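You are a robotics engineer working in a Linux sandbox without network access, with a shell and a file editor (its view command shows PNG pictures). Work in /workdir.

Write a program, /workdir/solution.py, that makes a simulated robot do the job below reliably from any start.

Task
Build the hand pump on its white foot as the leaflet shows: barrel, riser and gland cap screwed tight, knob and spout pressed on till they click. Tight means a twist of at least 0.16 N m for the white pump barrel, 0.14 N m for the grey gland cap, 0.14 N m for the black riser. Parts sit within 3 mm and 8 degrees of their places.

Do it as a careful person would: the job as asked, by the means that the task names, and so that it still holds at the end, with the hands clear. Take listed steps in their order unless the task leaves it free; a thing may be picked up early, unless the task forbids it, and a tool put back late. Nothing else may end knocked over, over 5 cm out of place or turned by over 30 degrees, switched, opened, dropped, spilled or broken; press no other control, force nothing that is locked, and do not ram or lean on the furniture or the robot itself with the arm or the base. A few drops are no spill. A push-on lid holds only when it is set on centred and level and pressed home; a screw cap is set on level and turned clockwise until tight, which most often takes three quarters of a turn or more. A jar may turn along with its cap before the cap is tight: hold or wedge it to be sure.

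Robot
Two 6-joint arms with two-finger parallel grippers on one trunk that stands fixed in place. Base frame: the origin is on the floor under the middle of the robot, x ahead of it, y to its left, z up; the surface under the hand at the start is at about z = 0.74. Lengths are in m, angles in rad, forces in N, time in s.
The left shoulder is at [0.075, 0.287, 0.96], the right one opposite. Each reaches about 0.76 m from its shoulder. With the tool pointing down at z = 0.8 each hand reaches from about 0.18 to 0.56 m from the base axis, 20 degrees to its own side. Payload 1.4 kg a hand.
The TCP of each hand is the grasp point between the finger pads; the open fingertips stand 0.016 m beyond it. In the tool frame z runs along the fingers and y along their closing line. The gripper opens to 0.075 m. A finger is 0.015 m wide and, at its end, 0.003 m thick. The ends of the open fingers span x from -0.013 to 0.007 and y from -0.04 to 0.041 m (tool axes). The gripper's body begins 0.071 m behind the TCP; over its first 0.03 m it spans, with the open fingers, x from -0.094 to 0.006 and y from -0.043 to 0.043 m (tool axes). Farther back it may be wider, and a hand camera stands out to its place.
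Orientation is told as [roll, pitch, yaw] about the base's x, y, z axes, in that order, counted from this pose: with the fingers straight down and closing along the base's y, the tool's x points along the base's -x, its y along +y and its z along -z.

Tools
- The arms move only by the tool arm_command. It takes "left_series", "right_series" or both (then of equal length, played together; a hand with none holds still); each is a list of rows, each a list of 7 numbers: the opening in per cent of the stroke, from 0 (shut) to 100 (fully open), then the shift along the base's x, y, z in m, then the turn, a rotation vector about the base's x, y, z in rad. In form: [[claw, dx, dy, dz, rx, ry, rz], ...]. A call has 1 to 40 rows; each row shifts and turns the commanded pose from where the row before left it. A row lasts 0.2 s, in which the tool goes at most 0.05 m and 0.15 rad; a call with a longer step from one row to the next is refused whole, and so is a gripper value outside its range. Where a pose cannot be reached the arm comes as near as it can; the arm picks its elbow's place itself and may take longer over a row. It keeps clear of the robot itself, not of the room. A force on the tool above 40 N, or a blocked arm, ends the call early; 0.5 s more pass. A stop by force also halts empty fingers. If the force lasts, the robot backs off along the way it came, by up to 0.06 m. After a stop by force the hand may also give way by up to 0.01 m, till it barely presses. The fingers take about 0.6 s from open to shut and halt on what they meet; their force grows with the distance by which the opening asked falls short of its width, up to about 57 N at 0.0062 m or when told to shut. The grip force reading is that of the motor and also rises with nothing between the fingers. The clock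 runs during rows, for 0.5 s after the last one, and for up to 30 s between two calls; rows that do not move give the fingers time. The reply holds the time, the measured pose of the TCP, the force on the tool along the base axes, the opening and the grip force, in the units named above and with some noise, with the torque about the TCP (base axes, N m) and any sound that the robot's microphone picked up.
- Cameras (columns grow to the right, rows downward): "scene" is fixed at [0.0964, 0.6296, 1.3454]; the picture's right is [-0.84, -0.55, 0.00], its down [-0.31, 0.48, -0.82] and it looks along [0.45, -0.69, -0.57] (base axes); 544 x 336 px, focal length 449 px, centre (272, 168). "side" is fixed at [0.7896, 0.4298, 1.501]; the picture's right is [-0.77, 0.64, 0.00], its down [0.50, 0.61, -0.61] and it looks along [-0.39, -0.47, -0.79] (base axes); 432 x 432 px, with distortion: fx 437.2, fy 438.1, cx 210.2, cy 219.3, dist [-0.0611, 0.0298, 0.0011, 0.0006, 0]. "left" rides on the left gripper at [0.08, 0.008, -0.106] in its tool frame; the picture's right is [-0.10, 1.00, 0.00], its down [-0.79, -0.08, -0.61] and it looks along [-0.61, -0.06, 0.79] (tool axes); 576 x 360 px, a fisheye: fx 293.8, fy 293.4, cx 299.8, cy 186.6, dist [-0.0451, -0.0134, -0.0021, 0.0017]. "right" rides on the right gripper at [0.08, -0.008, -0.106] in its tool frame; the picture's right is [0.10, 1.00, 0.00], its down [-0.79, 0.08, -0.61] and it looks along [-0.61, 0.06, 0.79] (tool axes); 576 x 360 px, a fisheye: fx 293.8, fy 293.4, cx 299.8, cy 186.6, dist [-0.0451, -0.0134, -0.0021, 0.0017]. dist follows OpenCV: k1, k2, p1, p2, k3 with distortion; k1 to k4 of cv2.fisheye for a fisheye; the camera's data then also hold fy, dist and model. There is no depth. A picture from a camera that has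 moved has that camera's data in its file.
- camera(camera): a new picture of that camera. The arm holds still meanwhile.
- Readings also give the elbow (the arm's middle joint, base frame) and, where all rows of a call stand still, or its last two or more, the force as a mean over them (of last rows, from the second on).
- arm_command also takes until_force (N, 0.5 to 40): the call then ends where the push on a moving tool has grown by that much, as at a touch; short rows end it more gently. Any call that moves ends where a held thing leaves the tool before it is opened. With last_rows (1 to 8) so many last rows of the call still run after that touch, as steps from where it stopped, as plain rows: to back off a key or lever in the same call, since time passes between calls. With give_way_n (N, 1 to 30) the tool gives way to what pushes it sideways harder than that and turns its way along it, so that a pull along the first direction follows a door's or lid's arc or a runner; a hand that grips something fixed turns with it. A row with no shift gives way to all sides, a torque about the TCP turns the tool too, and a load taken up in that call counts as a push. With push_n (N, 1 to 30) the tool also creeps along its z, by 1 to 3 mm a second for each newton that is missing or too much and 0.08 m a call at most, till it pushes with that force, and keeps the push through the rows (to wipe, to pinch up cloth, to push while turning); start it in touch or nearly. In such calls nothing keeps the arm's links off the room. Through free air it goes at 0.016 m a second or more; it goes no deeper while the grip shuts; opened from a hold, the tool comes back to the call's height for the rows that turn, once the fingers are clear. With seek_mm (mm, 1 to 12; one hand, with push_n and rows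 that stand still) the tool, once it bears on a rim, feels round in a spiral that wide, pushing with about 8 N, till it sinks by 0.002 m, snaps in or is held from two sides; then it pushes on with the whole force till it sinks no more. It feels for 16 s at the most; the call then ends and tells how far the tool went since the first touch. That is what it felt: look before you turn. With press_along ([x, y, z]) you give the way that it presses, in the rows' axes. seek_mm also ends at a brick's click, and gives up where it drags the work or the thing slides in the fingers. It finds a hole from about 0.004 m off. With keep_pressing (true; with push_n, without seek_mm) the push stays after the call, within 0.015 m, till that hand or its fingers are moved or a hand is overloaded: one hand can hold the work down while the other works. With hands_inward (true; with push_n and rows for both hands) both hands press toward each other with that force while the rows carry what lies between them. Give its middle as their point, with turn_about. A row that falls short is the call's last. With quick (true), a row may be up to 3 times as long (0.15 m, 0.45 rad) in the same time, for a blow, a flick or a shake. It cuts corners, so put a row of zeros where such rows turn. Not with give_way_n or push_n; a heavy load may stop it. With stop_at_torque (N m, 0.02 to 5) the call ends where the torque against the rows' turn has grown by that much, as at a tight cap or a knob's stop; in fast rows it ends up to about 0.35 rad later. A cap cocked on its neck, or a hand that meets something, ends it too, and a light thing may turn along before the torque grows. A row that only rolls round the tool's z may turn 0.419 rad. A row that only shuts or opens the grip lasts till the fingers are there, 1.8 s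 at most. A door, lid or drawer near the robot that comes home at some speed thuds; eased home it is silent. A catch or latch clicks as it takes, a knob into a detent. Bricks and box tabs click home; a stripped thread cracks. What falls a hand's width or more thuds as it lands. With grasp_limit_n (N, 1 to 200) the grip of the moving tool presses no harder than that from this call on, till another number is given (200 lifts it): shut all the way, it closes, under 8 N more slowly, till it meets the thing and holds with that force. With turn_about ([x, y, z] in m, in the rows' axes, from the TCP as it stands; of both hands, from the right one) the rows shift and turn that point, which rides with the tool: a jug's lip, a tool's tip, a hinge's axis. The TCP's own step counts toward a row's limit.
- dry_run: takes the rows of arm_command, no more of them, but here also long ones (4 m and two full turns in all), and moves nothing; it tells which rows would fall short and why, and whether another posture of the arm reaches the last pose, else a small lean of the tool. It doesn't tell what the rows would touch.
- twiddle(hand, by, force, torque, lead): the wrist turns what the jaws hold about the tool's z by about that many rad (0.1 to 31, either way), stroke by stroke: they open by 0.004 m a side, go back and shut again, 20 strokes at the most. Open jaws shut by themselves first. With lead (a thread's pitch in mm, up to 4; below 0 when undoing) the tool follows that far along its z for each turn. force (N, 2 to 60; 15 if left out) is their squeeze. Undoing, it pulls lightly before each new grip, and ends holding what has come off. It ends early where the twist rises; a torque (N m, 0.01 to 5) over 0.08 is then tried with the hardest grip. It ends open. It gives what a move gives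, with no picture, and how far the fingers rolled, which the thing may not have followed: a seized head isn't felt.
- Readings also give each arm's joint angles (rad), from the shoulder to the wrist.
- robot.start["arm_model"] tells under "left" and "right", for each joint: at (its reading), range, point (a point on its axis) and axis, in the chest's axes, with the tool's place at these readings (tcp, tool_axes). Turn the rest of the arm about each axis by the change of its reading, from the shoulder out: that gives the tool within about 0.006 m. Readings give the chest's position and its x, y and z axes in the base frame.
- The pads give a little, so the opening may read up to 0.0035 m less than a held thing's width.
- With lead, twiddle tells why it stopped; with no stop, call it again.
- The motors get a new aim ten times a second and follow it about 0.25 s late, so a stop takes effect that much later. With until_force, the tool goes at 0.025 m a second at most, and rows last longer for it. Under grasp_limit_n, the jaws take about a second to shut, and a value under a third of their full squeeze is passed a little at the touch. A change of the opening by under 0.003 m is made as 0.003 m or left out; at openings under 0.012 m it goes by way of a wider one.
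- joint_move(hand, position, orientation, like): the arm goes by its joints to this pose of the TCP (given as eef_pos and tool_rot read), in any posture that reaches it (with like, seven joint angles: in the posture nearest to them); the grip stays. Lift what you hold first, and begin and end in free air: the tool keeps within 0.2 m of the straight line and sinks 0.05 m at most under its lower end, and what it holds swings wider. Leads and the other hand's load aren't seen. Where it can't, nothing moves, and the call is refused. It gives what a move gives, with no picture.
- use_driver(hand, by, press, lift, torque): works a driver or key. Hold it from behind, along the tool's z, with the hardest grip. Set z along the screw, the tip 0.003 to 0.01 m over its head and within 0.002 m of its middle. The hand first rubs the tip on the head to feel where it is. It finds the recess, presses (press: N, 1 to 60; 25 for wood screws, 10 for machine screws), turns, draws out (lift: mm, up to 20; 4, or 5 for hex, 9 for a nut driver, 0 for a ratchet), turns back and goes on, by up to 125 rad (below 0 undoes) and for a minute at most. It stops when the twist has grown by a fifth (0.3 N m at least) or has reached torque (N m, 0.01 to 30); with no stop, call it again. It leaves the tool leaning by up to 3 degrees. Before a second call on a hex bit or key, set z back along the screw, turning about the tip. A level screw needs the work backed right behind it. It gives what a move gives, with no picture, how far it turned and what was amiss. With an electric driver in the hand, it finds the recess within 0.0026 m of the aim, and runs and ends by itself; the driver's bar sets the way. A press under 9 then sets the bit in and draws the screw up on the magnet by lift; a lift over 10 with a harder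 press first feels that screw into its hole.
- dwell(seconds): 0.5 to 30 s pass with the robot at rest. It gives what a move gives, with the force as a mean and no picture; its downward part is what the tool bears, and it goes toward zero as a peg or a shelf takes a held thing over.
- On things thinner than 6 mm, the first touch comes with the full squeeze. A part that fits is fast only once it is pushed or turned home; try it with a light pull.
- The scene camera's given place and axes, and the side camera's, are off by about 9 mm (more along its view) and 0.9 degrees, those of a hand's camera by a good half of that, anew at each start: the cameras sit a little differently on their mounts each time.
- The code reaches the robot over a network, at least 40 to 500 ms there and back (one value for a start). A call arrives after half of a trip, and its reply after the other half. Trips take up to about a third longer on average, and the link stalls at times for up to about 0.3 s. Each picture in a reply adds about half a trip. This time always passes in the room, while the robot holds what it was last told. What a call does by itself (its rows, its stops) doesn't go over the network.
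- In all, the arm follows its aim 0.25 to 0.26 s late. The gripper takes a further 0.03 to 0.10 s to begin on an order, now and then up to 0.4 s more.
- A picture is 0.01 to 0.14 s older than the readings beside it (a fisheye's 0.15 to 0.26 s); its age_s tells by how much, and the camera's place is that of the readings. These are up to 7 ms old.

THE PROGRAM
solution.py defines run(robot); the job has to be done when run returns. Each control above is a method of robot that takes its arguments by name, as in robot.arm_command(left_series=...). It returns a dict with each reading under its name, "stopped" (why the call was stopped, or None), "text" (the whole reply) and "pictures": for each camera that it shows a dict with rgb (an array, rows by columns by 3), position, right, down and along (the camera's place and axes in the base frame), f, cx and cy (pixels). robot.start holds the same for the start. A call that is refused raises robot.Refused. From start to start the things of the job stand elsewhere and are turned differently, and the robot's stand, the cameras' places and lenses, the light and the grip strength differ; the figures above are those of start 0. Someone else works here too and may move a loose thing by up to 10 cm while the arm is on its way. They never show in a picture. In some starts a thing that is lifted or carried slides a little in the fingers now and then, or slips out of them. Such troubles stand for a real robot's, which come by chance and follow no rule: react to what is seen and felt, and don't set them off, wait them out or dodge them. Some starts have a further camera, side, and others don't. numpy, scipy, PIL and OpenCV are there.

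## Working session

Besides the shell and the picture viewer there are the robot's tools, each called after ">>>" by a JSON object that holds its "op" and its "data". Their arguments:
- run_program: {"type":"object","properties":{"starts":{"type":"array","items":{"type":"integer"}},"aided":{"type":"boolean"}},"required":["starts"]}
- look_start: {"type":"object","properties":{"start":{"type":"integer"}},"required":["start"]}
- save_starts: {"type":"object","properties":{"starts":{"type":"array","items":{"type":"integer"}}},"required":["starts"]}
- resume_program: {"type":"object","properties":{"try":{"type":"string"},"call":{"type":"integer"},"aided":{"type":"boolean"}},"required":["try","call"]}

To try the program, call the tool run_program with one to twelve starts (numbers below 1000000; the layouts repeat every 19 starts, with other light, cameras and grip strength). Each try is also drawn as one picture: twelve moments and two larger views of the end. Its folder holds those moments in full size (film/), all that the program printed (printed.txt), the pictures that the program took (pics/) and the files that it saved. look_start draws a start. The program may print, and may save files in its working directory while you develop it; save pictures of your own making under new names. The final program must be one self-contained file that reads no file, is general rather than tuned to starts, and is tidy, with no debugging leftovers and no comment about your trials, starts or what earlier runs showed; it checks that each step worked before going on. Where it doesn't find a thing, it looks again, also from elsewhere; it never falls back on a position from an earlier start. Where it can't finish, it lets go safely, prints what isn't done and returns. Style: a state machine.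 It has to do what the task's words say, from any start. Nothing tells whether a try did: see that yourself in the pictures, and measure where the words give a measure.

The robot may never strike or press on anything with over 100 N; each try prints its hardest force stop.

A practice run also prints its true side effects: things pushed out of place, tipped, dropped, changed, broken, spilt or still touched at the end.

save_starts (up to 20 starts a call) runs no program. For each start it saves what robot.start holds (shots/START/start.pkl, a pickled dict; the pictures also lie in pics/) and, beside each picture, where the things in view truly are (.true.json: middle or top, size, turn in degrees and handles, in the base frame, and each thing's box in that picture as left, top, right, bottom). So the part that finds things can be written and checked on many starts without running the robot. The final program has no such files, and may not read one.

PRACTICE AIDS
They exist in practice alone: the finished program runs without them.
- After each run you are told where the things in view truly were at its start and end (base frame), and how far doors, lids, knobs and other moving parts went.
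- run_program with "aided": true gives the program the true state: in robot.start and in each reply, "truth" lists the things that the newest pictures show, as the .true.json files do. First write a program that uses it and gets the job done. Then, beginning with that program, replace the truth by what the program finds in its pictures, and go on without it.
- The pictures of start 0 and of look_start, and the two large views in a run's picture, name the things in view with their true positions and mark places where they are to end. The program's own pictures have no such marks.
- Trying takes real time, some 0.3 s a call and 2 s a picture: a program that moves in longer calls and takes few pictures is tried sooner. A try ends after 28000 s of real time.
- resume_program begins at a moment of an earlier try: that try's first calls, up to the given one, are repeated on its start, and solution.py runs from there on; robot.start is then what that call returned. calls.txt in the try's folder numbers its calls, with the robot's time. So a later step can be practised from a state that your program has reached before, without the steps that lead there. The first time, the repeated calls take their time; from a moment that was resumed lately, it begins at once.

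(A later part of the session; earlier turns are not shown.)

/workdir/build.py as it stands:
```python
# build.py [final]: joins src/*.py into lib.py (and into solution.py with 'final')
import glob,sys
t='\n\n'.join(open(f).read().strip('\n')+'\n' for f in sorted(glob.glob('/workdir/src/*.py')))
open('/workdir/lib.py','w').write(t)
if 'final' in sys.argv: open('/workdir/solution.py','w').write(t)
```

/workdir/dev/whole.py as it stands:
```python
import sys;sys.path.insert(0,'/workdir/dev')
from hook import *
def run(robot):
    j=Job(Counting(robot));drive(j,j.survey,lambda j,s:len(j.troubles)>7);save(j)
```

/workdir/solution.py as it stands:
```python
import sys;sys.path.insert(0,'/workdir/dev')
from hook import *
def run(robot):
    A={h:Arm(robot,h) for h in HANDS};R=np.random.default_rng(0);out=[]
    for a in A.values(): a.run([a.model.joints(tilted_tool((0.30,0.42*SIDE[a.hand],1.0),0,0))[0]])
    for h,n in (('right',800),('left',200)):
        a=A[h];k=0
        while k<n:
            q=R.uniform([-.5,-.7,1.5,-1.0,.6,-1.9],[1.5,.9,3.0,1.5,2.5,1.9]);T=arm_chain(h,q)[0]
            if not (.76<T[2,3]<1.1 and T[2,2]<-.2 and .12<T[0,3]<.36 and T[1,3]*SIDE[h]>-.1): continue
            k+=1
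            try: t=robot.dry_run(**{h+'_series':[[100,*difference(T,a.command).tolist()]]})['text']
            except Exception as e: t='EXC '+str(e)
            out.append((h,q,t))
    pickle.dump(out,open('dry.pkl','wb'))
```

```bash
cd /workdir && python build.py && cp dev/whole.py solution.py && cat src/10_geometry.py src/27_parts.py src/40_arm.py src/45_motion.py
```

```text
"""Builds the hand pump on its foot.

The hand cameras measure everything by fitting the outlines of known shapes. The fixed foot
serves as the reference against which both arms are calibrated while they work. A state machine
takes each part through: find, plan, pick, (lay down and take anew), set in, fasten, check.
Units are m, rad, N and s. Poses are 4 x 4 matrices, often whole stacks of them.
"""
from contextlib import suppress
from copy import copy
from dataclasses import dataclass, field
from itertools import product

import cv2
import numpy as np
from scipy import ndimage
from scipy.spatial import ConvexHull
from scipy.spatial.transform import Rotation

MM = 0.001
DEG = np.pi / 180
UP = np.array([0.0, 0.0, 1.0])
TABLE_Z = 0.74
HANDS = ("left", "right")
SIDE = {"left": 1, "right": -1}
OTHER = {"left": "right", "right": "left"}
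TOOL_DOWN = np.diag([-1.0, 1.0, -1.0])


class Trouble(Exception):
    """A step didn't work out."""


# ---------------------------------------------------------------------------- geometry

def norm(v):
    return np.sqrt(np.sum(np.square(v), axis=-1))


def unit(v):
    return v / (norm(v)[..., None] + 1e-12)


def rot(vector):
    vector = np.array(vector, float)
    return Rotation.from_rotvec(vector.reshape(-1, 3)).as_matrix().reshape(vector.shape + (3,))


def rotvec(matrix):
    return Rotation.from_matrix(np.array(matrix).reshape(-1, 3, 3)).as_rotvec().reshape(matrix.shape[:-1])


def rot_about(axis, angle):
    i, j = (axis + 1) % 3, (axis + 2) % 3
    matrix = np.zeros(np.shape(angle) + (3, 3))
    matrix[..., axis, axis] = 1
    matrix[..., i, i] = matrix[..., j, j] = np.cos(angle)
    matrix[..., j, i] = np.sin(angle)
    matrix[..., i, j] = -matrix[..., j, i]
    return matrix


def rot_x(angle):
    return rot_about(0, angle)


def rot_y(angle):
    return rot_about(1, angle)


def rot_z(angle):
    return rot_about(2, angle)


def rot_between(a, b):
    """The shortest turn that takes direction a to direction b."""
    return rot(unit(np.cross(a, b)) * angle_between(a, b))


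def angle_between(a, b):
    return np.arctan2(norm(np.cross(a, b)), np.sum(a * b, axis=-1))


def wrap(angle):
    return (angle + np.pi) % (2 * np.pi) - np.pi


def frame(turn=np.eye(3), place=(0, 0, 0)):
    pose = np.zeros(np.broadcast_shapes(np.shape(turn)[:-2], np.shape(place)[:-1]) + (4, 4))
    pose[..., :3, :3], pose[..., :3, 3], pose[..., 3, 3] = turn, place, 1
    return pose


def inverse(pose):
    back = np.swapaxes(pose[..., :3, :3], -1, -2)
    return frame(back, -(back @ pose[..., :3, 3:])[..., 0])


def apply(pose, points):
    """Points moved by a pose; a stack of poses gives a stack of point sets."""
    if pose.ndim == 2:
        return points @ pose[:3, :3].T + pose[:3, 3]
    return points @ np.swapaxes(pose[..., :3, :3], -1, -2) + pose[..., None, :3, 3]


def shifted(pose, offset):
    return frame(pose[..., :3, :3], pose[..., :3, 3] + offset)


def twist(step):
    return frame(rot(step[..., 3:]), step[..., :3])


def nudged(pose, step):
    """The pose shifted by step[:3] and turned about its own origin by step[3:]."""
    return frame(rot(step[..., 3:]) @ pose[..., :3, :3], pose[..., :3, 3] + step[..., :3])


def difference(a, b):
    """The step that nudges pose b to pose a."""
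    turn = rotvec(a[..., :3, :3] @ np.swapaxes(b[..., :3, :3], -1, -2))
    return np.concatenate([a[..., :3, 3] - b[..., :3, 3], turn], axis=-1)


def turned_about(pose, centre, turn):
    return frame(turn, centre - turn @ centre) @ pose


def tilted_tool(place, heading, tilt):
    """A tool pose whose fingers lean from straight down toward the heading."""
    return frame(rot_z(heading) @ rot_y(-np.asarray(tilt)) @ TOOL_DOWN, place)


def circle(count, start=0.0, end=2 * np.pi):
    angles = start + (end - start) * (np.arange(count) + 0.5) / count
    return np.stack([np.cos(angles), np.sin(angles), 0 * angles], axis=1)


def line(a, b, count):
    share = (np.arange(count)[:, None] + 0.5) / count
    return np.asarray(a, float) * (1 - share) + np.asarray(b, float) * share
# ---------------------------------------------------------------------------- the parts

@dataclass(eq=False)
class Part:
    """A part of the pump. Its frame has the origin under its middle and z up, as it is built in.

    colours  the colour classes that it shows
    bands    where the fingers may take it: (lowest, highest, radius) in mm
    seat     where its origin ends, in mm in the foot's frame
    entry    how far above the seat it is clear of what it goes on or in, in mm
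    rims     the heights above the seat at which it may catch on the way down, in mm
    perch    how far above the seat it comes to rest before it is fastened, in mm
    joint    "loose", "screw" or "click"
    """
    name: str
    shape: object
    colours: tuple
    bands: tuple
    seat: tuple
    entry: float
    rims: tuple
    perch: float = 0.0
    joint: str = "loose"
    rests: list = field(init=False)

    def __post_init__(self):
        self.bands, self.seat, self.entry, self.rims, self.perch = (
            np.array(x) * MM for x in (self.bands, self.seat, self.entry, self.rims, self.perch))
        self.skin, self.skin_normals = self.shape.skin(2.5 * MM)
        self.round = isinstance(self.shape, Lathe)
        self.rests = []
        for turn in self.shape.resting_turns():
            middle, lowest = turn @ self.shape.middle, (self.shape.skin(MM)[0] @ turn[2]).min()
            self.rests.append(frame(turn, (-middle[0], -middle[1], TABLE_Z - lowest)))


def valve(radius, bevel):
    return Lathe([(0, 0), (1.8, 0), (3.15, 1.35), (3.15, 13), (radius, 13), (radius, 22.9 - bevel),
                  (radius - bevel, 22.9), (0, 22.9)], (4,))


BIG_BOSS, SMALL_BOSS = 39.9, -45.2
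STRAINER = Part("green strainer",
                Lathe([(3.85, 0), (11.4, 0), (12.7, 1.3), (12.7, 14), (14.9, 14), (14.9, 21.8), (3.85, 21.8)], (4, 5, 6)),
                ("green",), [(14, 22, 15)], (0, BIG_BOSS, 30), 14, [13.4])
INLET_VALVE = Part("red inlet valve", valve(12.4, 1.75), ("red",), [(13, 21.5, 12.5)], (0, BIG_BOSS, 38.5), 13, [13.3])
OUTLET_VALVE = Part("yellow outlet valve", valve(8, 2.2), ("yellow",), [(13, 21, 8)], (0, SMALL_BOSS, 30.6), 13, [13])
BARREL = Part("white barrel",
              Lathe([(19.3, 0), (24.4, 0), (25.1, 0.7), (25.1, 15.2), (22, 18.9), (22, 72), (21.4, 73), (21.4, 84),
                     (20.8, 84.7), (17.7, 84.7), (17.7, 1.6)], (0, 9, 10)),
              ("white",), [(22, 72, 22)], (0, BIG_BOSS, 30.5), 31, [12.9], 7.6, "screw")
RISER = Part("black riser",
             Lathe([(13, 0), (15.9, 0), (16.9, 1), (16.9, 27.2), (13, 34.5), (13, 51.3), (12.2, 52.1), (7, 52.1),
                    (7, 30), (13, 26)], (7,)),
             ("black",), [(2, 27, 17), (39, 51, 13)], (0, SMALL_BOSS, 30.2), 24, [13.3], 7.5, "screw")
PLUNGER = Part("plunger",
               Lathe([(0, 0), (16.3, 0), (17, 0.7), (17, 13.2), (16.3, 13.9), (4.85, 13.9), (4.85, 83.7), (4.3, 84.2),
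                      (0, 84.2)], (5,)),
               ("black", "metal"), [(18, 83, 5)], (0, BIG_BOSS, 70.8), 45, [44.4])
CAP = Part("grey gland cap",
           Lathe([(22, 0), (27, 0), (27, 16.1), (25, 18.1), (5.8, 18.1), (5.8, 13), (22, 13)], (0, 4)),
           ("grey",), [(1, 16, 27)], (0, BIG_BOSS, 103.3), 50, [39, 12], 7.5, "screw")
KNOB = Part("blue knob",
            Lathe([(5, 0), (9.7, 0), (9.7, 9), (17.3, 11.8), (17.85, 12.7), (17.85, 21), (14.6, 25.6), (0, 25.6),
                   (0, 14), (5, 14)], (0,)),
            ("blue",), [(12.5, 21, 18)], (0, BIG_BOSS, 142.3), 13, [12.7], 1.5, "click")
SPOUT = Part("spout",
             Spout(Lathe([(0, 0), (5, 0), (5.7, 0.7), (5.7, 16), (9.4, 16), (9.4, 27.6), (5.7, 27.6), (5.7, 65),
                          (0, 65)], (4, 5)), 5.7, 22.3, 175, 4.3),
             ("metal",), [(37, 65, 6)], (0, SMALL_BOSS, 66.3), 16, [16], 1.5, "click")
PARTS = (STRAINER, INLET_VALVE, OUTLET_VALVE, BARREL, RISER, PLUNGER, CAP, KNOB, SPOUT)
HOSTS = {**{part: [None] for part in PARTS}, PLUNGER: [BARREL], CAP: [PLUNGER, BARREL], KNOB: [PLUNGER], SPOUT: [RISER]}
# ---------------------------------------------------------------------------- the arms' build

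JOINT_LOW = np.array([-2.583, -1.536, 0.035, -1.536, 0.035, -2.059])
JOINT_HIGH = np.array([3.019, 2.059, 3.054, 1.536, 3.107, 2.059])
UPPER_ARM, FOREARM, WRIST_LINK = 0.264, np.hypot(0.245, 0.06), 0.074
FOREARM_CRANK = np.arctan2(0.06, 0.245)
WRIST_TO_TCP = np.array([0.044, 0.0, 0.1663])
WRIST_TO_TOOL = rot_y(np.pi / 2)
STIFFNESS = np.array([80, 80, 80, 10, 10, 10])


def arm_base(hand):
    return np.array([0.06, 0.3 * SIDE[hand], 0.96])


def arm_chain(hand, q):
    """For joint angles q: the tool's pose, and a point and the axis of each joint."""
    side = SIDE[hand]
    swing = rot_z(-side * q[..., 0])
    out, across = swing[..., 0], swing[..., 1]
    pitches = q[..., 1], q[..., 1] + q[..., 2] - FOREARM_CRANK, q[..., 1] + q[..., 2] + q[..., 3]
    points = [arm_base(hand) + 0 * out, arm_base(hand) + 0.02 * out]
    for length, pitch in zip((UPPER_ARM, FOREARM, WRIST_LINK), pitches):
        points.append(points[-1] + length * (np.sin(pitch)[..., None] * out + np.cos(pitch)[..., None] * UP))
    wrist = swing @ rot_y(pitches[2] - np.pi / 2) @ rot_z(side * (q[..., 4] - np.pi / 2))
    turn = wrist @ rot_x(-side * q[..., 5]) @ WRIST_TO_TOOL
    axes = [0 * out - side * UP, across, across, across, side * wrist[..., 2], -side * wrist[..., 0]]
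    return (frame(turn, points[-1] + turn @ WRIST_TO_TCP),
            np.stack(points + points[-1:], axis=-2), np.stack(axes, axis=-2))


def solve_joints(hand, tool):
    """The joint angles for tool poses, and how far they stay from the joints' limits and from a
    stretched elbow; that margin is below zero where a pose is out of reach."""
    side = SIDE[hand]
    wrist = tool[..., :3, 3] - tool[..., :3, :3] @ WRIST_TO_TCP - arm_base(hand)
    swing = np.arctan2(wrist[..., 1], wrist[..., 0])
    turn = rot_z(-swing) @ tool[..., :3, :3] @ WRIST_TO_TOOL.T
    yaw = np.arcsin(np.clip(turn[..., 1, 0], -1, 1))
    pitch = np.pi + wrap(np.arctan2(-turn[..., 2, 0], turn[..., 0, 0]) - np.pi / 2)
    roll = np.arctan2(-turn[..., 1, 2], turn[..., 1, 1])
    out = np.hypot(wrist[..., 0], wrist[..., 1]) - 0.02 - WRIST_LINK * np.sin(pitch)
    high = wrist[..., 2] - WRIST_LINK * np.cos(pitch)
    cosine = (out ** 2 + high ** 2 - UPPER_ARM ** 2 - FOREARM ** 2) / (2 * UPPER_ARM * FOREARM)
    bend = np.arccos(np.clip(cosine, -1, 1))
    lean = np.arctan2(out, high) - np.arctan2(FOREARM * np.sin(bend), UPPER_ARM + FOREARM * np.cos(bend))
    q = np.stack([-side * swing, lean, bend + FOREARM_CRANK, pitch - lean - bend - FOREARM_CRANK,
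                  np.pi / 2 + side * yaw, -side * roll], axis=-1)
    margin = np.minimum(q - JOINT_LOW, JOINT_HIGH - q).min(axis=-1)
    return q, np.minimum(margin, 1.5 * (0.985 - cosine))


def jacobian(hand, q):
    tool, points, axes = arm_chain(hand, q)
    return np.hstack([np.cross(axes, tool[:3, 3] - points), axes]).T


def gravity_torques(hand, q):
    tool, points, axes = arm_chain(hand, q)
    masses = ((1.5, (points[..., 1, :] + points[..., 2, :]) / 2, 2),
              (1.0, (points[..., 2, :] + points[..., 3, :]) / 2, 3),
              (0.45, points[..., 3, :], 3), (0.4, points[..., 4, :], 4),
              (0.7, tool[..., :3, :] @ [-0.044, 0, -0.1, 1], 6))
    torques = np.zeros(np.shape(q))
    for mass, centre, bearers in masses:
        moments = np.cross(centre[..., None, :] - points, -9.81 * mass * UP)
        torques[..., :bearers] += np.sum(moments * axes, axis=-1)[..., :bearers]
    return torques


def trunk_room(hand, q):
    """How far the gripper stays from the robot's own stand and from the post of its arm."""
    x, y, z = np.moveaxis(gripper_points(arm_chain(hand, q)[0], 0.075)[..., ::3, :], -1, 0)
    stand = np.maximum(x - 0.176, z - 0.864)
    post = np.maximum(np.hypot(x - 0.05, abs(y) - 0.3) - 0.072, z - 1.0)
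    return np.minimum(stand, post).min(axis=-1)
class ArmModel:
    """Where the tool truly is for given readings, learned from sights of the foot.

    Its values come in sixes: the pose of the arm's base, the joints' zeros, their give under
    gravity, their backlash, and the seat of the gripper."""
    USUAL = np.concatenate([np.zeros(6), [0, -0.015, 0, 0.03, 0, 0], [0, 0.0015, 0.0015, 0.012, 0.012, 0],
                            [0.001, 0, -0.001, -0.001, 0, 0], np.zeros(6)])
    SPREAD = np.concatenate([[0.03, 0.03, 0.004, 0.003, 0.003, 0.08], [0.005, 0.03, 0.03, 0.04, 0.04, 0.06],
                             [1e-5, 0.001, 0.001, 0.008, 0.008, 1e-5], np.full(6, 0.0025),
                             np.full(3, 0.0015), np.full(3, 0.008)])
    SCATTER = np.diag(np.repeat([0.6 * MM, 0.2 * DEG], 3) ** 2)

    def __init__(self, hand):
        self.hand = hand
        self.values, self.doubt = self.USUAL.copy(), np.diag(self.SPREAD ** 2)
        self.mount = frame()
        self.sights = []

    def terms(self, q, trailing, values):
        offsets = (values[..., 6:12] + values[..., 12:18] * gravity_torques(self.hand, q)
                   + values[..., 18:24] * trailing)
        return twist(values[..., :6]), offsets, twist(values[..., 24:])

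    def tool(self, q, trailing=0.0, values=None):
        base, offsets, seat = self.terms(q, trailing, self.values if values is None else values)
        return base @ arm_chain(self.hand, q + offsets)[0] @ seat

    def joints(self, tool, trailing=0.0):
        """The readings at which the tool is truly at these poses, and their margins."""
        base, _, seat = self.terms(np.zeros(6), 0.0, self.values)
        q, margin = solve_joints(self.hand, inverse(base) @ tool @ inverse(seat))
        if q.size < 3000:
            q = q - self.terms(q - self.values[6:12], trailing, self.values)[1]
        else:
            q = q - self.values[6:12] - self.values[12:18] * [0, 6.5, 5.2, 0.4, 0, 0]
        bend = q[..., 2] - FOREARM_CRANK
        limits = np.minimum(q - JOINT_LOW, JOINT_HIGH - q).min(axis=-1)
        return q, np.minimum(np.minimum(limits, 1.5 * (0.985 - np.cos(np.maximum(bend, 0)))), margin + 0.04)

    def camera(self, q, trailing):
        """The camera's poses, and how they change with each value."""
        poses = self.tool(q, trailing, self.values + 1e-5 * np.eye(31, 30, -1)[:, None]) @ self.mount
        return poses[0], 1e5 * difference(poses[1:], poses[0]).transpose(1, 2, 0)

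    def expect(self, q, trailing):
        """The camera's pose at these readings and its covariance."""
        poses, slopes = self.camera(q[None], trailing[None])
        return poses[0], slopes[0] @ self.doubt @ slopes[0].T + self.SCATTER

    def learn(self, q, trailing, camera, covariance):
        self.sights.append((q, trailing, camera, np.linalg.inv(covariance + self.SCATTER)))
        q, trailing, seen, weights = (np.array(x) for x in zip(*self.sights))
        for first_round in (True, False, False):
            poses, slopes = self.camera(q, trailing)
            miss = difference(seen, poses)
            trust = 1 / (1 + np.einsum("ni,nij,nj->n", miss, weights, miss) / 20)
            if first_round:
                trust[-1] = 1
            weighted = slopes.transpose(0, 2, 1) @ weights * trust[:, None, None]
            self.doubt = np.linalg.inv((weighted @ slopes).sum(axis=0) + np.diag(self.SPREAD ** -2))
            self.values += self.doubt @ (np.einsum("nij,nj->i", weighted, miss)
                                         - (self.values - self.USUAL) / self.SPREAD ** 2)


class Lag:
    """Friction makes each joint trail its aim, the more so under load. This Kalman filter learns by
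    how much. Its values: each joint's friction, how that grows under gravity, the offset of the
    commanded pose, the weight and the two moments that make the hand sag, and the weight it holds."""
    USUAL = np.array([7.5, 8, 10.5, 13.5, 12, 13, 0, 1.7, 1.3, 6, 4, 0, 0, 0, 0, 0, 0, 0, 300, 0, 0, 0]) / 1000
    SPREAD = np.array([2, 2, 2, 2, 2, 2, 0, 0.4, 0.3, 2, 1, 0, 1, 1, 1, 3, 3, 3, 400, 30, 30, 0]) / 1000
    SCATTER = np.diag(np.array([0.0013, 0.003, 0.004, 0.004, 0.0025, 0.0025]) ** 2)
    DRIFT = np.diag(np.concatenate([np.zeros(12), np.repeat([0.1 * MM, 0.0004], 3), np.zeros(4)]) ** 2)

    def __init__(self, hand):
        self.hand, self.values, self.doubt = hand, self.USUAL.copy(), np.diag(self.SPREAD ** 2)

    def terms(self, q, ways):
        slopes, axes = jacobian(self.hand, q), arm_chain(self.hand, q)[0][:3, :3]
        offsets = np.linalg.solve(slopes.T @ slopes + 1e-4 * np.eye(6), slopes.T)
        weights = np.array([[*UP, 0, 0, 0], [0, 0, 0, *np.cross(axes[:, 0], UP)], [0, 0, 0, *np.cross(axes[:, 2], UP)],
                            [*UP, 0, 0, 0]])
        return np.hstack([np.diag(ways), np.diag(ways * abs(gravity_torques(self.hand, q))),
                          offsets[:, :3], offsets[:, 3:] @ axes, (weights @ slopes / STIFFNESS).T])

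    def load(self, weight):
        """Sets the weight in the hand, as far as it is known."""
        self.doubt[-1] = self.doubt[:, -1] = 0
        self.values[-1], self.doubt[-1, -1] = weight, weight ** 2

    def lead(self, q, ways):
        """How far the aim has to be ahead for the joints to move in these ways at q."""
        return self.terms(q, ways) @ self.values

    def learn(self, q, ways, lead):
        self.doubt = self.doubt + self.DRIFT
        terms = self.terms(q, ways)
        miss, expected = lead - terms @ self.values, terms @ self.doubt @ terms.T + self.SCATTER
        surprise = max(1.0, miss @ np.linalg.solve(expected, miss) / 15)
        gain = self.doubt @ terms.T @ np.linalg.inv(expected + (surprise ** 2 - 1) * self.SCATTER)
        self.values = self.values + gain @ miss
        self.doubt = self.doubt - gain @ terms @ self.doubt


class Arm:
    """One arm with its gripper and camera. Its joints are springs, so it presses by aiming past."""
    STROKE = 0.075
    RUN_UP = np.array([0.009, 0.014, 0.016, 0.02, 0.02, 0.02])
    GRAIN = np.repeat([0.1 * MM, 0.01 * DEG], 3)  # the robot rounds its rows to this

    def __init__(self, robot, hand):
        self.robot, self.hand, self.model, self.lag = robot, hand, ArmModel(hand), Lag(hand)
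        self.ways = np.ones(6)
        self.opening, self.clicked = self.STROKE, False
        self.read(robot.start)
        self.aim, self.command = self.q, self.reading

    def read(self, reply):
        self.reply = reply
        roll, pitch, yaw = reply[f"{self.hand}_tool_rot"]
        self.reading = frame(rot_z(yaw) @ rot_y(pitch) @ rot_x(roll) @ TOOL_DOWN, reply[f"{self.hand}_eef_pos"])
        self.q = solve_joints(self.hand, self.reading)[0]
        self.width = reply[f"{self.hand}_gripper_width"]
        self.clicked |= any(sound in reply["text"].partition("heard")[2] for sound in ("snap", "click"))

    @property
    def trailing(self):
        return np.tanh((self.q - self.aim) / 0.003)

    @property
    def tool(self):
        return self.model.tool(self.q, self.trailing)

    def bodies(self):
        return gripper_bodies(self.tool, self.width)

    def parking(self):
        """The joint angles at which the arm waits, high up and off to its side."""
        return self.model.joints(tilted_tool((0.32, 0.37 * SIDE[self.hand], 1.03), 0, 12 * DEG))[0]

    def links(self, q):
        """Points along the wrist and the forearm."""
        points = arm_chain(self.hand, q)[1]
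        shares = np.array([[0, 0, 1], [0, 1, 0], [0.25, 0.75, 0], [0.5, 0.5, 0], [0.75, 0.25, 0], [1, 0, 0]])
        return apply(twist(self.model.values[:6]), shares @ points[..., 2:5, :])

    def send(self, aims=(), opening=None, hold=2, **options):
        """Plays one row to each of the aims, or more where they lie far apart, then rows that
        stand still. Returns whether all of them ran."""
        if opening is not None:
            self.opening = min(opening, self.STROKE)
        path = [self.aim]
        for aim in aims:
            count = int(abs(aim - path[-1]).max() / 0.14) + 1
            while True:
                piece = np.linspace(path[-1], aim, count + 1)
                poses = arm_chain(self.hand, piece)[0]
                steps = difference(poses[1:], poses[:-1])
                if norm(steps[:, :3]).max() < 0.04 and norm(steps[:, 3:]).max() < 0.13:
                    break
                count += 1
            path += list(piece[1:])
        rows = []
        for pose in arm_chain(self.hand, np.array(path[1:] + path[-1:] * hold))[0]:
            step = np.rint(difference(pose, self.command) / self.GRAIN) * self.GRAIN
            self.command = nudged(self.command, step)
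            rows.append([100 * self.opening / self.STROKE, *step.tolist()])
        for first in range(0, len(rows), 40):
            self.read(self.robot.arm_command(**{f"{self.hand}_series": rows[first:first + 40]}, **options))
            if self.reply["stopped"] or "out of reach" in self.reply["text"]:
                self.anchor()
                return False
        self.aim = path[-1]
        return True

    def anchor(self):
        """Makes the pose that the arm has the commanded one, as a stop leaves that in doubt."""
        self.aim, self.command = self.q, self.reading
        position, orientation, like = (list(self.reply[f"{self.hand}_{name}"]) for name in ("eef_pos", "tool_rot", "joint angles"))
        self.read(self.robot.joint_move(hand=self.hand, position=position, orientation=orientation, like=like))

    def follow(self, path, wrench=None, free=True, **options):
        """Takes the joints along a path, aiming ahead by their lag and by what it takes to bear on
        the work with a wrench: a force and a torque about the TCP. A joint turns round only for a
        move that counts. Moves through free air teach the lag."""
        aims, furthest = [], self.q
        for q in path:
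            self.ways = np.where((q - furthest) * self.ways < -0.002, -self.ways, self.ways)
            furthest = np.where((q - furthest) * self.ways > 0, q, furthest)
            push = 0 if wrench is None else wrench @ jacobian(self.hand, q) / STIFFNESS
            aims.append(np.clip(q + push + self.lag.lead(q, self.ways), JOINT_LOW + 0.004, JOINT_HIGH - 0.004))
        done = self.send(aims, **options)
        if done and free and wrench is None:
            self.lag.learn(self.q, self.ways, self.aim - self.q)
        return done

    def run(self, path, **options):
        """A quick move through these joint angles, eased at its end."""
        last = path[-1] - (path[-2] if len(path) > 1 else self.q)
        ease = min(1.0, 0.1 / (abs(last).max() + 1e-9))
        return self.follow([*path[:-1], *(path[-1] - last * ease * share for share in (0.8, 0.35, 0.1, 0))], **options)

    def glide(self, tools, **options):
        """A slow move with a row to each of the true tool poses."""
        path, margins = self.model.joints(np.array(tools), -self.ways)
        if margins.min() < min(0.025, self.model.joints(self.tool)[1] - 0.01):
            raise Trouble("the arm doesn't reach there")
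        return self.follow(path, **options)

    def straight(self, tool, start=None, step=4 * MM, **options):
        """A slow, straight move. Returns by how much the TCP misses its end."""
        start = self.tool if start is None else start
        way = difference(tool, start)
        count = int(max(norm(way[:3]), 0.1 * norm(way[3:])) / step) + 1
        self.glide(nudged(start, way * np.linspace(0, 1, count + 1)[1:, None]), **options)
        return norm(self.tool[:3, 3] - tool[:3, 3])

    def settle(self, tool, onward, point=(0, 0, 0), tolerance=0.8 * MM, tries=4):
        """Brings a point of the tool to its place with a short run-up of all joints, again and again
        while friction leaves it off to a side. Returns the pose that it took to get there."""
        point, goal = np.array(point), tool
        for attempt in range(tries):
            end, back = self.model.joints(np.array([goal, shifted(goal, -16 * MM * onward)]), -self.ways)[0]
            way = np.copysign(np.maximum(abs(end - back), self.RUN_UP), end - back)
            onset = np.copysign(0.0025, way)
            self.follow([end - way] * 3 + [end - share * (way - onset) for share in (1, 0.66, 0.33, 0)])
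            miss = apply(self.tool, point) - apply(tool, point)
            if norm(miss - onward * (miss @ onward)) < tolerance * (1 + 0.25 * attempt) or attempt == tries - 1:
                return goal
            goal = shifted(goal, -0.4 * miss)

    def push(self, tools, point, force, **options):
        """Goes through these poses while it bears down on a point with a force."""
        down = -force * UP
        wrench = np.concatenate([down, np.cross(point - tools[-1][:3, 3], down)])
        return self.glide(tools, wrench=wrench, **options)

    def twist_about(self, point):
        """The torque that the work puts on the hand about the vertical through a point."""
        force, torque = (np.array(self.reply[f"{self.hand}_{name}"]) for name in ("force", "torque"))
        return (torque + np.cross(self.tool[:3, 3] - point, force))[2]

    def grip(self, force):
        self.send(opening=0.0, grasp_limit_n=force)

    def open(self, width):
        self.send(opening=width)

    def picture(self):
        return View(self.robot.camera(camera=self.hand)["pictures"][self.hand])

    def find_mount(self):
        """Learns how the camera sits, from the outline of the open fingers in a few pictures."""
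        views = [self.picture() for _ in range(2)]
        given = inverse(self.reading) @ views[0].pose
        for view in views:
            view.pose = given
        fits = [fit_pose(FingerOutline(self.width), views, frame(place=given[:3, 2] * depth), spread(5 * MM, 0.3 * DEG),
                         (20, 14, 8, 5, 3, 2, 2), expected=frame(), pivot=given[:3, 3]) for depth in (-8 * MM, 0, 8 * MM)]
        best = max(fits, key=lambda fit: fit.support)
        self.model.mount = inverse(best.pose) @ given
        return best.support

    def correction(self, view):
        """What takes the places in a view, just taken, to those that the arm has to go to."""
        return self.tool @ self.model.mount @ inverse(view.pose)

    def view(self):
        """A picture placed by the arm's model, with the gripper masked out."""
        view = self.picture()
        view.pose, view.doubt = self.model.expect(self.q, self.trailing)
        view.usable &= ~view.silhouette(self.bodies()[:2 * len(FINGER)], 2)
        view.usable[298:, 88:512] = False
        return view
```

>>> {"op": "run_program", "data": {"starts": [1,2,5,7,8,9]}}

```text
start 1: the program ran to its end; ended at 1915 s after 856 calls; force stops 0; side effects: none; picture: runs/035_start1/film.png
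truly, at the start (base frame, m): green strainer middle [0.468, 0.392, 0.751], turned -128.0 degrees; red inlet valve middle [0.42, -0.138, 0.751], turned 165.0 degrees; yellow outlet valve middle [0.438, 0.038, 0.751], turned 149.0 degrees; pump plunger middle [0.573, 0.293, 0.782], turned -99.0 degrees; white pump barrel middle [0.731, 0.104, 0.764], turned -118.0 degrees; black riser middle [0.603, -0.034, 0.757], turned -84.0 degrees; grey gland cap middle [0.472, 0.313, 0.749], turned -79.0 degrees; blue pump knob middle [0.471, 0.174, 0.753], turned -28.0 degrees; swivel spout middle [0.485, 0.121, 0.748], turned 32.0 degrees; blue blade fuse middle [0.485, -0.395, 0.754], turned -90.0 degrees; red blade fuse middle [0.485, -0.347, 0.754], turned -90.0 degrees; orange blade fuse middle [0.485, -0.443, 0.754], turned -90.0 degrees; black dust cap middle [0.505, -0.265, 0.75], turned -90.0 degrees; round charger middle [0.585, -0.27, 0.757], turned -90.0 degrees; switch panel fascia middle [0.62, -0.48, 0.782], turned -90.0 degrees; battery voltmeter middle [0.66, -0.27, 0.754], turned -90.0 degrees
truly, at the end (base frame, m): green strainer middle [0.59, 0.169, 0.781], turned -157.0 degrees; red inlet valve middle [0.59, 0.169, 0.79], turned 94.0 degrees; pump plunger middle [0.59, 0.169, 0.853], turned -110.0 degrees; white pump barrel middle [0.59, 0.17, 0.813], turned 111.0 degrees; black riser middle [0.59, 0.085, 0.796], turned 179.0 degrees; grey gland cap middle [0.59, 0.17, 0.852], turned -94.0 degrees; blue pump knob middle [0.59, 0.169, 0.896], turned -28.0 degrees; swivel spout middle [0.569, 0.086, 0.854], turned -92.0 degrees; blue blade fuse middle [0.485, -0.395, 0.754], turned -90.0 degrees; red blade fuse middle [0.485, -0.347, 0.754], turned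 -90.0 degrees; orange blade fuse middle [0.485, -0.443, 0.754], turned -90.0 degrees; black dust cap middle [0.505, -0.265, 0.75], turned -90.0 degrees; round charger middle [0.585, -0.27, 0.757], turned -90.0 degrees; switch panel fascia middle [0.62, -0.48, 0.782], turned -90.0 degrees; battery voltmeter middle [0.66, -0.27, 0.754], turned -90.0 degrees

start 2: the program ran to its end; ended at 3391 s after 1352 calls; force stops 0; side effects: pump spout on the floor; picture: runs/035_start2/film.png
truly, at the start (base frame, m): green strainer middle [0.589, 0.021, 0.751], turned 178.0 degrees; red inlet valve middle [0.538, -0.233, 0.751], turned 53.0 degrees; yellow outlet valve middle [0.297, -0.117, 0.751], turned 31.0 degrees; pump plunger middle [0.687, -0.165, 0.782], turned 155.0 degrees; white pump barrel middle [0.384, -0.055, 0.764], turned -128.0 degrees; black riser middle [0.394, -0.253, 0.757], turned -149.0 degrees; grey gland cap middle [0.527, 0.049, 0.749], turned -46.0 degrees; blue pump knob middle [0.659, 0.086, 0.753], turned 115.0 degrees; swivel spout middle [0.427, -0.345, 0.748], turned 101.0 degrees; black dust cap middle [0.134, -0.368, 0.75], turned -135.0 degrees; round charger middle [0.187, -0.428, 0.757], turned -135.0 degrees; battery voltmeter middle [0.24, -0.481, 0.754], turned -135.0 degrees; leaflet middle [0.626, -0.448, 0.873], turned -129.0 degrees
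truly, at the end (base frame, m): green strainer middle [0.502, -0.121, 0.781], turned 160.0 degrees; red inlet valve middle [0.502, -0.12, 0.79], turned 81.0 degrees; yellow outlet valve middle [0.442, -0.18, 0.782], turned -8.0 degrees; pump plunger middle [0.502, -0.121, 0.853], turned 167.0 degrees; white pump barrel middle [0.502, -0.12, 0.813], turned 119.0 degrees; black riser middle [0.442, -0.18, 0.796], turned -90.0 degrees; grey gland cap middle [0.502, -0.12, 0.852], turned -63.0 degrees; blue pump knob middle [0.502, -0.121, 0.896], turned 82.0 degrees; swivel spout middle [0.44, -0.44, 0.008], turned 59.0 degrees; leaflet middle [0.626, -0.448, 0.873], turned -129.0 degrees; battery voltmeter middle [0.24, -0.481, 0.754], turned -135.0 degrees; round charger middle [0.187, -0.428, 0.757], turned -135.0 degrees; black dust cap middle [0.134, -0.368, 0.75], turned -135.0 degrees; leaflet middle [0.268, -0.763, 0.873], turned -135.0 degrees; switch panel fascia middle [0.064, -0.601, 0.782], turned -135.0 degrees; blue blade fuse middle [0.028, -0.445, 0.754], turned -135.0 degrees

start 5: the program ran to its end; ended at 2040 s after 825 calls; force stops 0; side effects: none; picture: runs/035_start5/film.png
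truly, at the start (base frame, m): green strainer middle [0.536, -0.17, 0.751], turned 66.0 degrees; red inlet valve middle [0.394, -0.018, 0.751], turned 79.0 degrees; yellow outlet valve middle [0.469, 0.024, 0.748], turned 83.0 degrees; pump plunger middle [0.649, 0.034, 0.782], turned -49.0 degrees; white pump barrel middle [0.55, 0.175, 0.764], turned 131.0 degrees; black riser middle [0.44, -0.095, 0.757], turned 7.0 degrees; grey gland cap middle [0.446, 0.169, 0.749], turned 3.0 degrees; blue pump knob middle [0.675, 0.219, 0.753], turned 36.0 degrees; swivel spout middle [0.616, -0.317, 0.748], turned 53.0 degrees
truly, at the end (base frame, m): green strainer middle [0.54, 0.02, 0.781], turned 81.0 degrees; red inlet valve middle [0.541, 0.02, 0.79], turned 95.0 degrees; yellow outlet valve middle [0.54, -0.065, 0.782], turned -153.0 degrees; pump plunger middle [0.54, 0.02, 0.853], turned -36.0 degrees; white pump barrel middle [0.54, 0.02, 0.813], turned 121.0 degrees; black riser middle [0.54, -0.065, 0.796], turned -120.0 degrees; grey gland cap middle [0.54, 0.02, 0.852], turned -15.0 degrees; blue pump knob middle [0.54, 0.02, 0.896], turned 4.0 degrees; swivel spout middle [0.519, -0.066, 0.854], turned -88.0 degrees; black dust cap middle [0.455, -0.415, 0.75], turned -90.0 degrees; red blade fuse middle [0.435, -0.497, 0.754], turned -90.0 degrees; round charger middle [0.535, -0.42, 0.757], turned -90.0 degrees; blue blade fuse middle [0.435, -0.545, 0.754], turned -90.0 degrees; orange blade fuse middle [0.435, -0.593, 0.754], turned -90.0 degrees; battery voltmeter middle [0.61, -0.42, 0.754], turned -90.0 degrees; switch panel fascia middle [0.57, -0.63, 0.782], turned -90.0 degrees

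start 7: the program ran to its end; ended at 1973 s after 730 calls; force stops 0; side effects: none; picture: runs/035_start7/film.png
truly, at the start (base frame, m): green strainer middle [0.336, 0.142, 0.751], turned -60.0 degrees; red inlet valve middle [0.492, -0.273, 0.751], turned 139.0 degrees; yellow outlet valve middle [0.496, -0.22, 0.751], turned 95.0 degrees; pump plunger middle [0.446, 0.142, 0.782], turned 13.0 degrees; white pump barrel middle [0.532, 0.225, 0.764], turned -169.0 degrees; black riser middle [0.591, 0.005, 0.757], turned -103.0 degrees; grey gland cap middle [0.605, -0.104, 0.749], turned -161.0 degrees; blue pump knob middle [0.594, 0.101, 0.753], turned 176.0 degrees; swivel spout middle [0.354, -0.232, 0.748], turned -77.0 degrees; cable cleat middle [0.12, 0.641, 1.209], turned -70.0 degrees; black dust cap middle [0.405, -0.415, 0.75], turned -90.0 degrees; round charger middle [0.485, -0.42, 0.757], turned -90.0 degrees; red blade fuse middle [0.385, -0.497, 0.754], turned -90.0 degrees; battery voltmeter middle [0.56, -0.42, 0.754], turned -90.0 degrees; blue blade fuse middle [0.385, -0.545, 0.754], turned -90.0 degrees
truly, at the end (base frame, m): green strainer middle [0.489, 0.02, 0.781], turned -60.0 degrees; red inlet valve middle [0.489, 0.02, 0.79], turned 169.0 degrees; yellow outlet valve middle [0.49, -0.066, 0.782], turned 56.0 degrees; pump plunger middle [0.49, 0.02, 0.853], turned -7.0 degrees; white pump barrel middle [0.49, 0.02, 0.813], turned 75.0 degrees; black riser middle [0.49, -0.065, 0.796], turned -75.0 degrees; grey gland cap middle [0.49, 0.02, 0.852], turned -149.0 degrees; blue pump knob middle [0.49, 0.02, 0.896], turned 161.0 degrees; swivel spout middle [0.469, -0.066, 0.854], turned -88.0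 degrees; black dust cap middle [0.405, -0.415, 0.75], turned -90.0 degrees; red blade fuse middle [0.385, -0.497, 0.754], turned -90.0 degrees; round charger middle [0.485, -0.42, 0.757], turned -90.0 degrees; blue blade fuse middle [0.385, -0.545, 0.754], turned -90.0 degrees; orange blade fuse middle [0.385, -0.593, 0.754], turned -90.0 degrees; battery voltmeter middle [0.56, -0.42, 0.754], turned -90.0 degrees; cable cleat middle [0.12, 0.641, 1.209], turned -70.0 degrees

start 8: the program ran to its end; ended at 1821 s after 759 calls; force stops 0; side effects: none; picture: runs/035_start8/film.png
truly, at the start (base frame, m): green strainer middle [0.675, -0.072, 0.751], turned -156.0 degrees; red inlet valve middle [0.404, -0.047, 0.751], turned -62.0 degrees; yellow outlet valve middle [0.47, -0.305, 0.751], turned 154.0 degrees; pump plunger middle [0.342, -0.099, 0.782], turned 72.0 degrees; white pump barrel middle [0.561, -0.219, 0.764], turned -54.0 degrees; black riser middle [0.399, -0.293, 0.757], turned -45.0 degrees; grey gland cap middle [0.566, 0.104, 0.749], turned 116.0 degrees; blue pump knob middle [0.588, -0.048, 0.753], turned -118.0 degrees; swivel spout middle [0.377, -0.387, 0.748], turned -29.0 degrees; round charger middle [0.187, -0.428, 0.757], turned -135.0 degrees; black dust cap middle [0.134, -0.368, 0.75], turned -135.0 degrees; battery voltmeter middle [0.24, -0.481, 0.754], turned -135.0 degrees
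truly, at the end (base frame, m): green strainer middle [0.501, -0.12, 0.781], turned -138.0 degrees; red inlet valve middle [0.501, -0.12, 0.79], turned -16.0 degrees; yellow outlet valve middle [0.442, -0.181, 0.782], turned 155.0 degrees; pump plunger middle [0.503, -0.12, 0.853], turned 87.0 degrees; white pump barrel middle [0.502, -0.12, 0.813], turned 135.0 degrees; black riser middle [0.442, -0.18, 0.796], turned -151.0 degrees; grey gland cap middle [0.502, -0.12, 0.852], turned 104.0 degrees; blue pump knob middle [0.503, -0.12, 0.896], turned -132.0 degrees; swivel spout middle [0.428, -0.164, 0.854], turned -140.0 degrees; battery voltmeter middle [0.24, -0.481, 0.754], turned -135.0 degrees; round charger middle [0.187, -0.428, 0.757], turned -135.0 degrees; black dust cap middle [0.134, -0.368, 0.75], turned -135.0 degrees; switch panel fascia middle [0.064, -0.601, 0.782], turned -135.0 degrees; leaflet middle [0.268, -0.763, 0.873], turned -135.0 degrees; cable cleat middle [0.68, 0.58, 1.209], turned -115.0 degrees

start 9: the program ran to its end; ended at 1593 s after 706 calls; force stops 0; side effects: none; picture: runs/035_start9/film.png
truly, at the start (base frame, m): green strainer middle [0.391, 0.133, 0.751], turned 96.0 degrees; red inlet valve middle [0.629, -0.108, 0.751], turned -143.0 degrees; yellow outlet valve middle [0.379, 0.191, 0.751], turned -105.0 degrees; pump plunger middle [0.505, 0.33, 0.782], turned -65.0 degrees; white pump barrel middle [0.569, 0.052, 0.764], turned 92.0 degrees; black riser middle [0.334, -0.162, 0.757], turned -120.0 degrees; grey gland cap middle [0.405, 0.277, 0.749], turned -166.0 degrees; blue pump knob middle [0.573, 0.379, 0.753], turned -156.0 degrees; swivel spout middle [0.523, -0.106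, 0.748], turned -63.0 degrees; black dust cap middle [0.405, -0.315, 0.75], turned -90.0 degrees; round charger middle [0.485, -0.32, 0.757], turned -90.0 degrees; red blade fuse middle [0.385, -0.397, 0.754], turned -90.0 degrees; battery voltmeter middle [0.56, -0.32, 0.754], turned -90.0 degrees; blue blade fuse middle [0.385, -0.445, 0.754], turned -90.0 degrees
truly, at the end (base frame, m): green strainer middle [0.49, 0.12, 0.781], turned 62.0 degrees; red inlet valve middle [0.491, 0.119, 0.79], turned -113.0 degrees; yellow outlet valve middle [0.489, 0.035, 0.782], turned -143.0 degrees; pump plunger middle [0.49, 0.12, 0.853], turned -97.0 degrees; white pump barrel middle [0.49, 0.12, 0.813], turned -23.0 degrees; black riser middle [0.49, 0.035, 0.796], turned -94.0 degrees; grey gland cap middle [0.49, 0.12, 0.852], turned 179.0 degrees; blue pump knob middle [0.49, 0.12, 0.896], turned 160.0 degrees; swivel spout middle [0.469, 0.036, 0.854], turned -93.0 degrees; red blade fuse middle [0.385, -0.397, 0.754], turned -90.0 degrees; blue blade fuse middle [0.385, -0.445, 0.754], turned -90.0 degrees; black dust cap middle [0.405, -0.315, 0.75], turned -90.0 degrees; orange blade fuse middle [0.385, -0.493, 0.754], turned -90.0 degrees; round charger middle [0.485, -0.32, 0.757], turned -90.0 degrees; switch panel fascia middle [0.52, -0.53, 0.782], turned -90.0 degrees; battery voltmeter middle [0.56, -0.32, 0.754], turned -90.0 degrees
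```

```bash
cd /workdir && python build.py final && cp solution.py final_v1.py && cp dev/whole.py solution.py && python dev/sm.py 035
```

```text
035_start1 .77 .75 .83 .81 .77 .70 .71 .65 .55 #0 p1 #1 dn p1 #2 p1 #3a #3b #3c #3d #3e #3f dn [176 the fingers didn't get round] dn p1 s12 #4 p1 s19 #5 p1 #6 p4 s12 #7 p1 b b *snap #8 dn p2 swivel s1 [826 it isn't home] swivel s1 [839 it isn't home] b *snap END todo 0
035_start2 .74 .79 .72 .77 .74 .67 .65 .61 .51 #0 p1 #1 p1 #2 p1 #3a #3b #3c #3d #3e #3f p1 s12 [303 it isn't home] s2 #4 p8 s12 #5 p1 #6 p2 s12 #7 p1 b b b *snap #8 p16 [816 it doesn't go in] p16 [885 it doesn't go in] p16 [951 it doesn't go in] put_back hunt:spout 0.56 p16 [1047 it doesn't go in] p16 [1117 it doesn't go in] *thud p16 [1197 it isn't home] hunt:spout 0.39 [1276 no grasp takes it to its pla] hunt:spout 0.36 [1352 it moved away] END todo 1
035_start5 .80 .83 .78 .82 .79 .67 .71 .58 .54 #0 p1 #1 p1 #2 p1 #3a #3b #3c #3d #3e #3f [134 no free way for the arm] [134 no free way for the arm] [134 no free way for the arm] [134 no free way for the arm] p1 s12 #4 dn p1 s12 #5 p1 #6 p2 s12 #7 p1 b *snap #8 dn p5 swivel s1 [778 it isn't home] swivel s1 [795 it isn't home] swivel s1 [811 it isn't home] *snap END todo 0
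035_start7 .74 .84 .79 .84 .82 .67 .68 .70 .57 #0 p1 #1 p1 #2 p1 #3a #3b #3c #3d #3e #3f p1 s12 #4 p2 s1 <343 the held thing left t> s2 <366 the held thing left t> s3 <400 the held thing left t> s6 #5 p1 #6 p2 s12 #7 p1 *snap #8 p1 *snap END todo 0
035_start8 .78 .85 .79 .85 .70 .67 .67 .59 #0 [61 no grasp takes it to its pla] hunt:strainer 0.78 [69 no grasp takes it to its pla] hunt:strainer 0.77 [78 no grasp takes it to its pla] hunt:strainer 0.75 p1 #1 p1 #2 p1 #3a hunt:spout 0.64 #3b #3c #3d #3e #3f dn p1 s12 #4 p1 s12 #5 p1 #6 p2 s12 #7 p1 b b b *snap #8 p1 *snap END todo 0
035_start9 .75 .81 .81 .77 .76 .70 .69 .64 .54 #0 p1 #1 p1 #2 p1 #3a #3b #3c #3d #3e #3f [129 no grasp takes it to its pla] hunt:barrel 0.68 p1 s12 #4 p1 s12 #5 p1 #6 p2 s12 #7 p1 *snap #8 p1 *snap END todo 0
```

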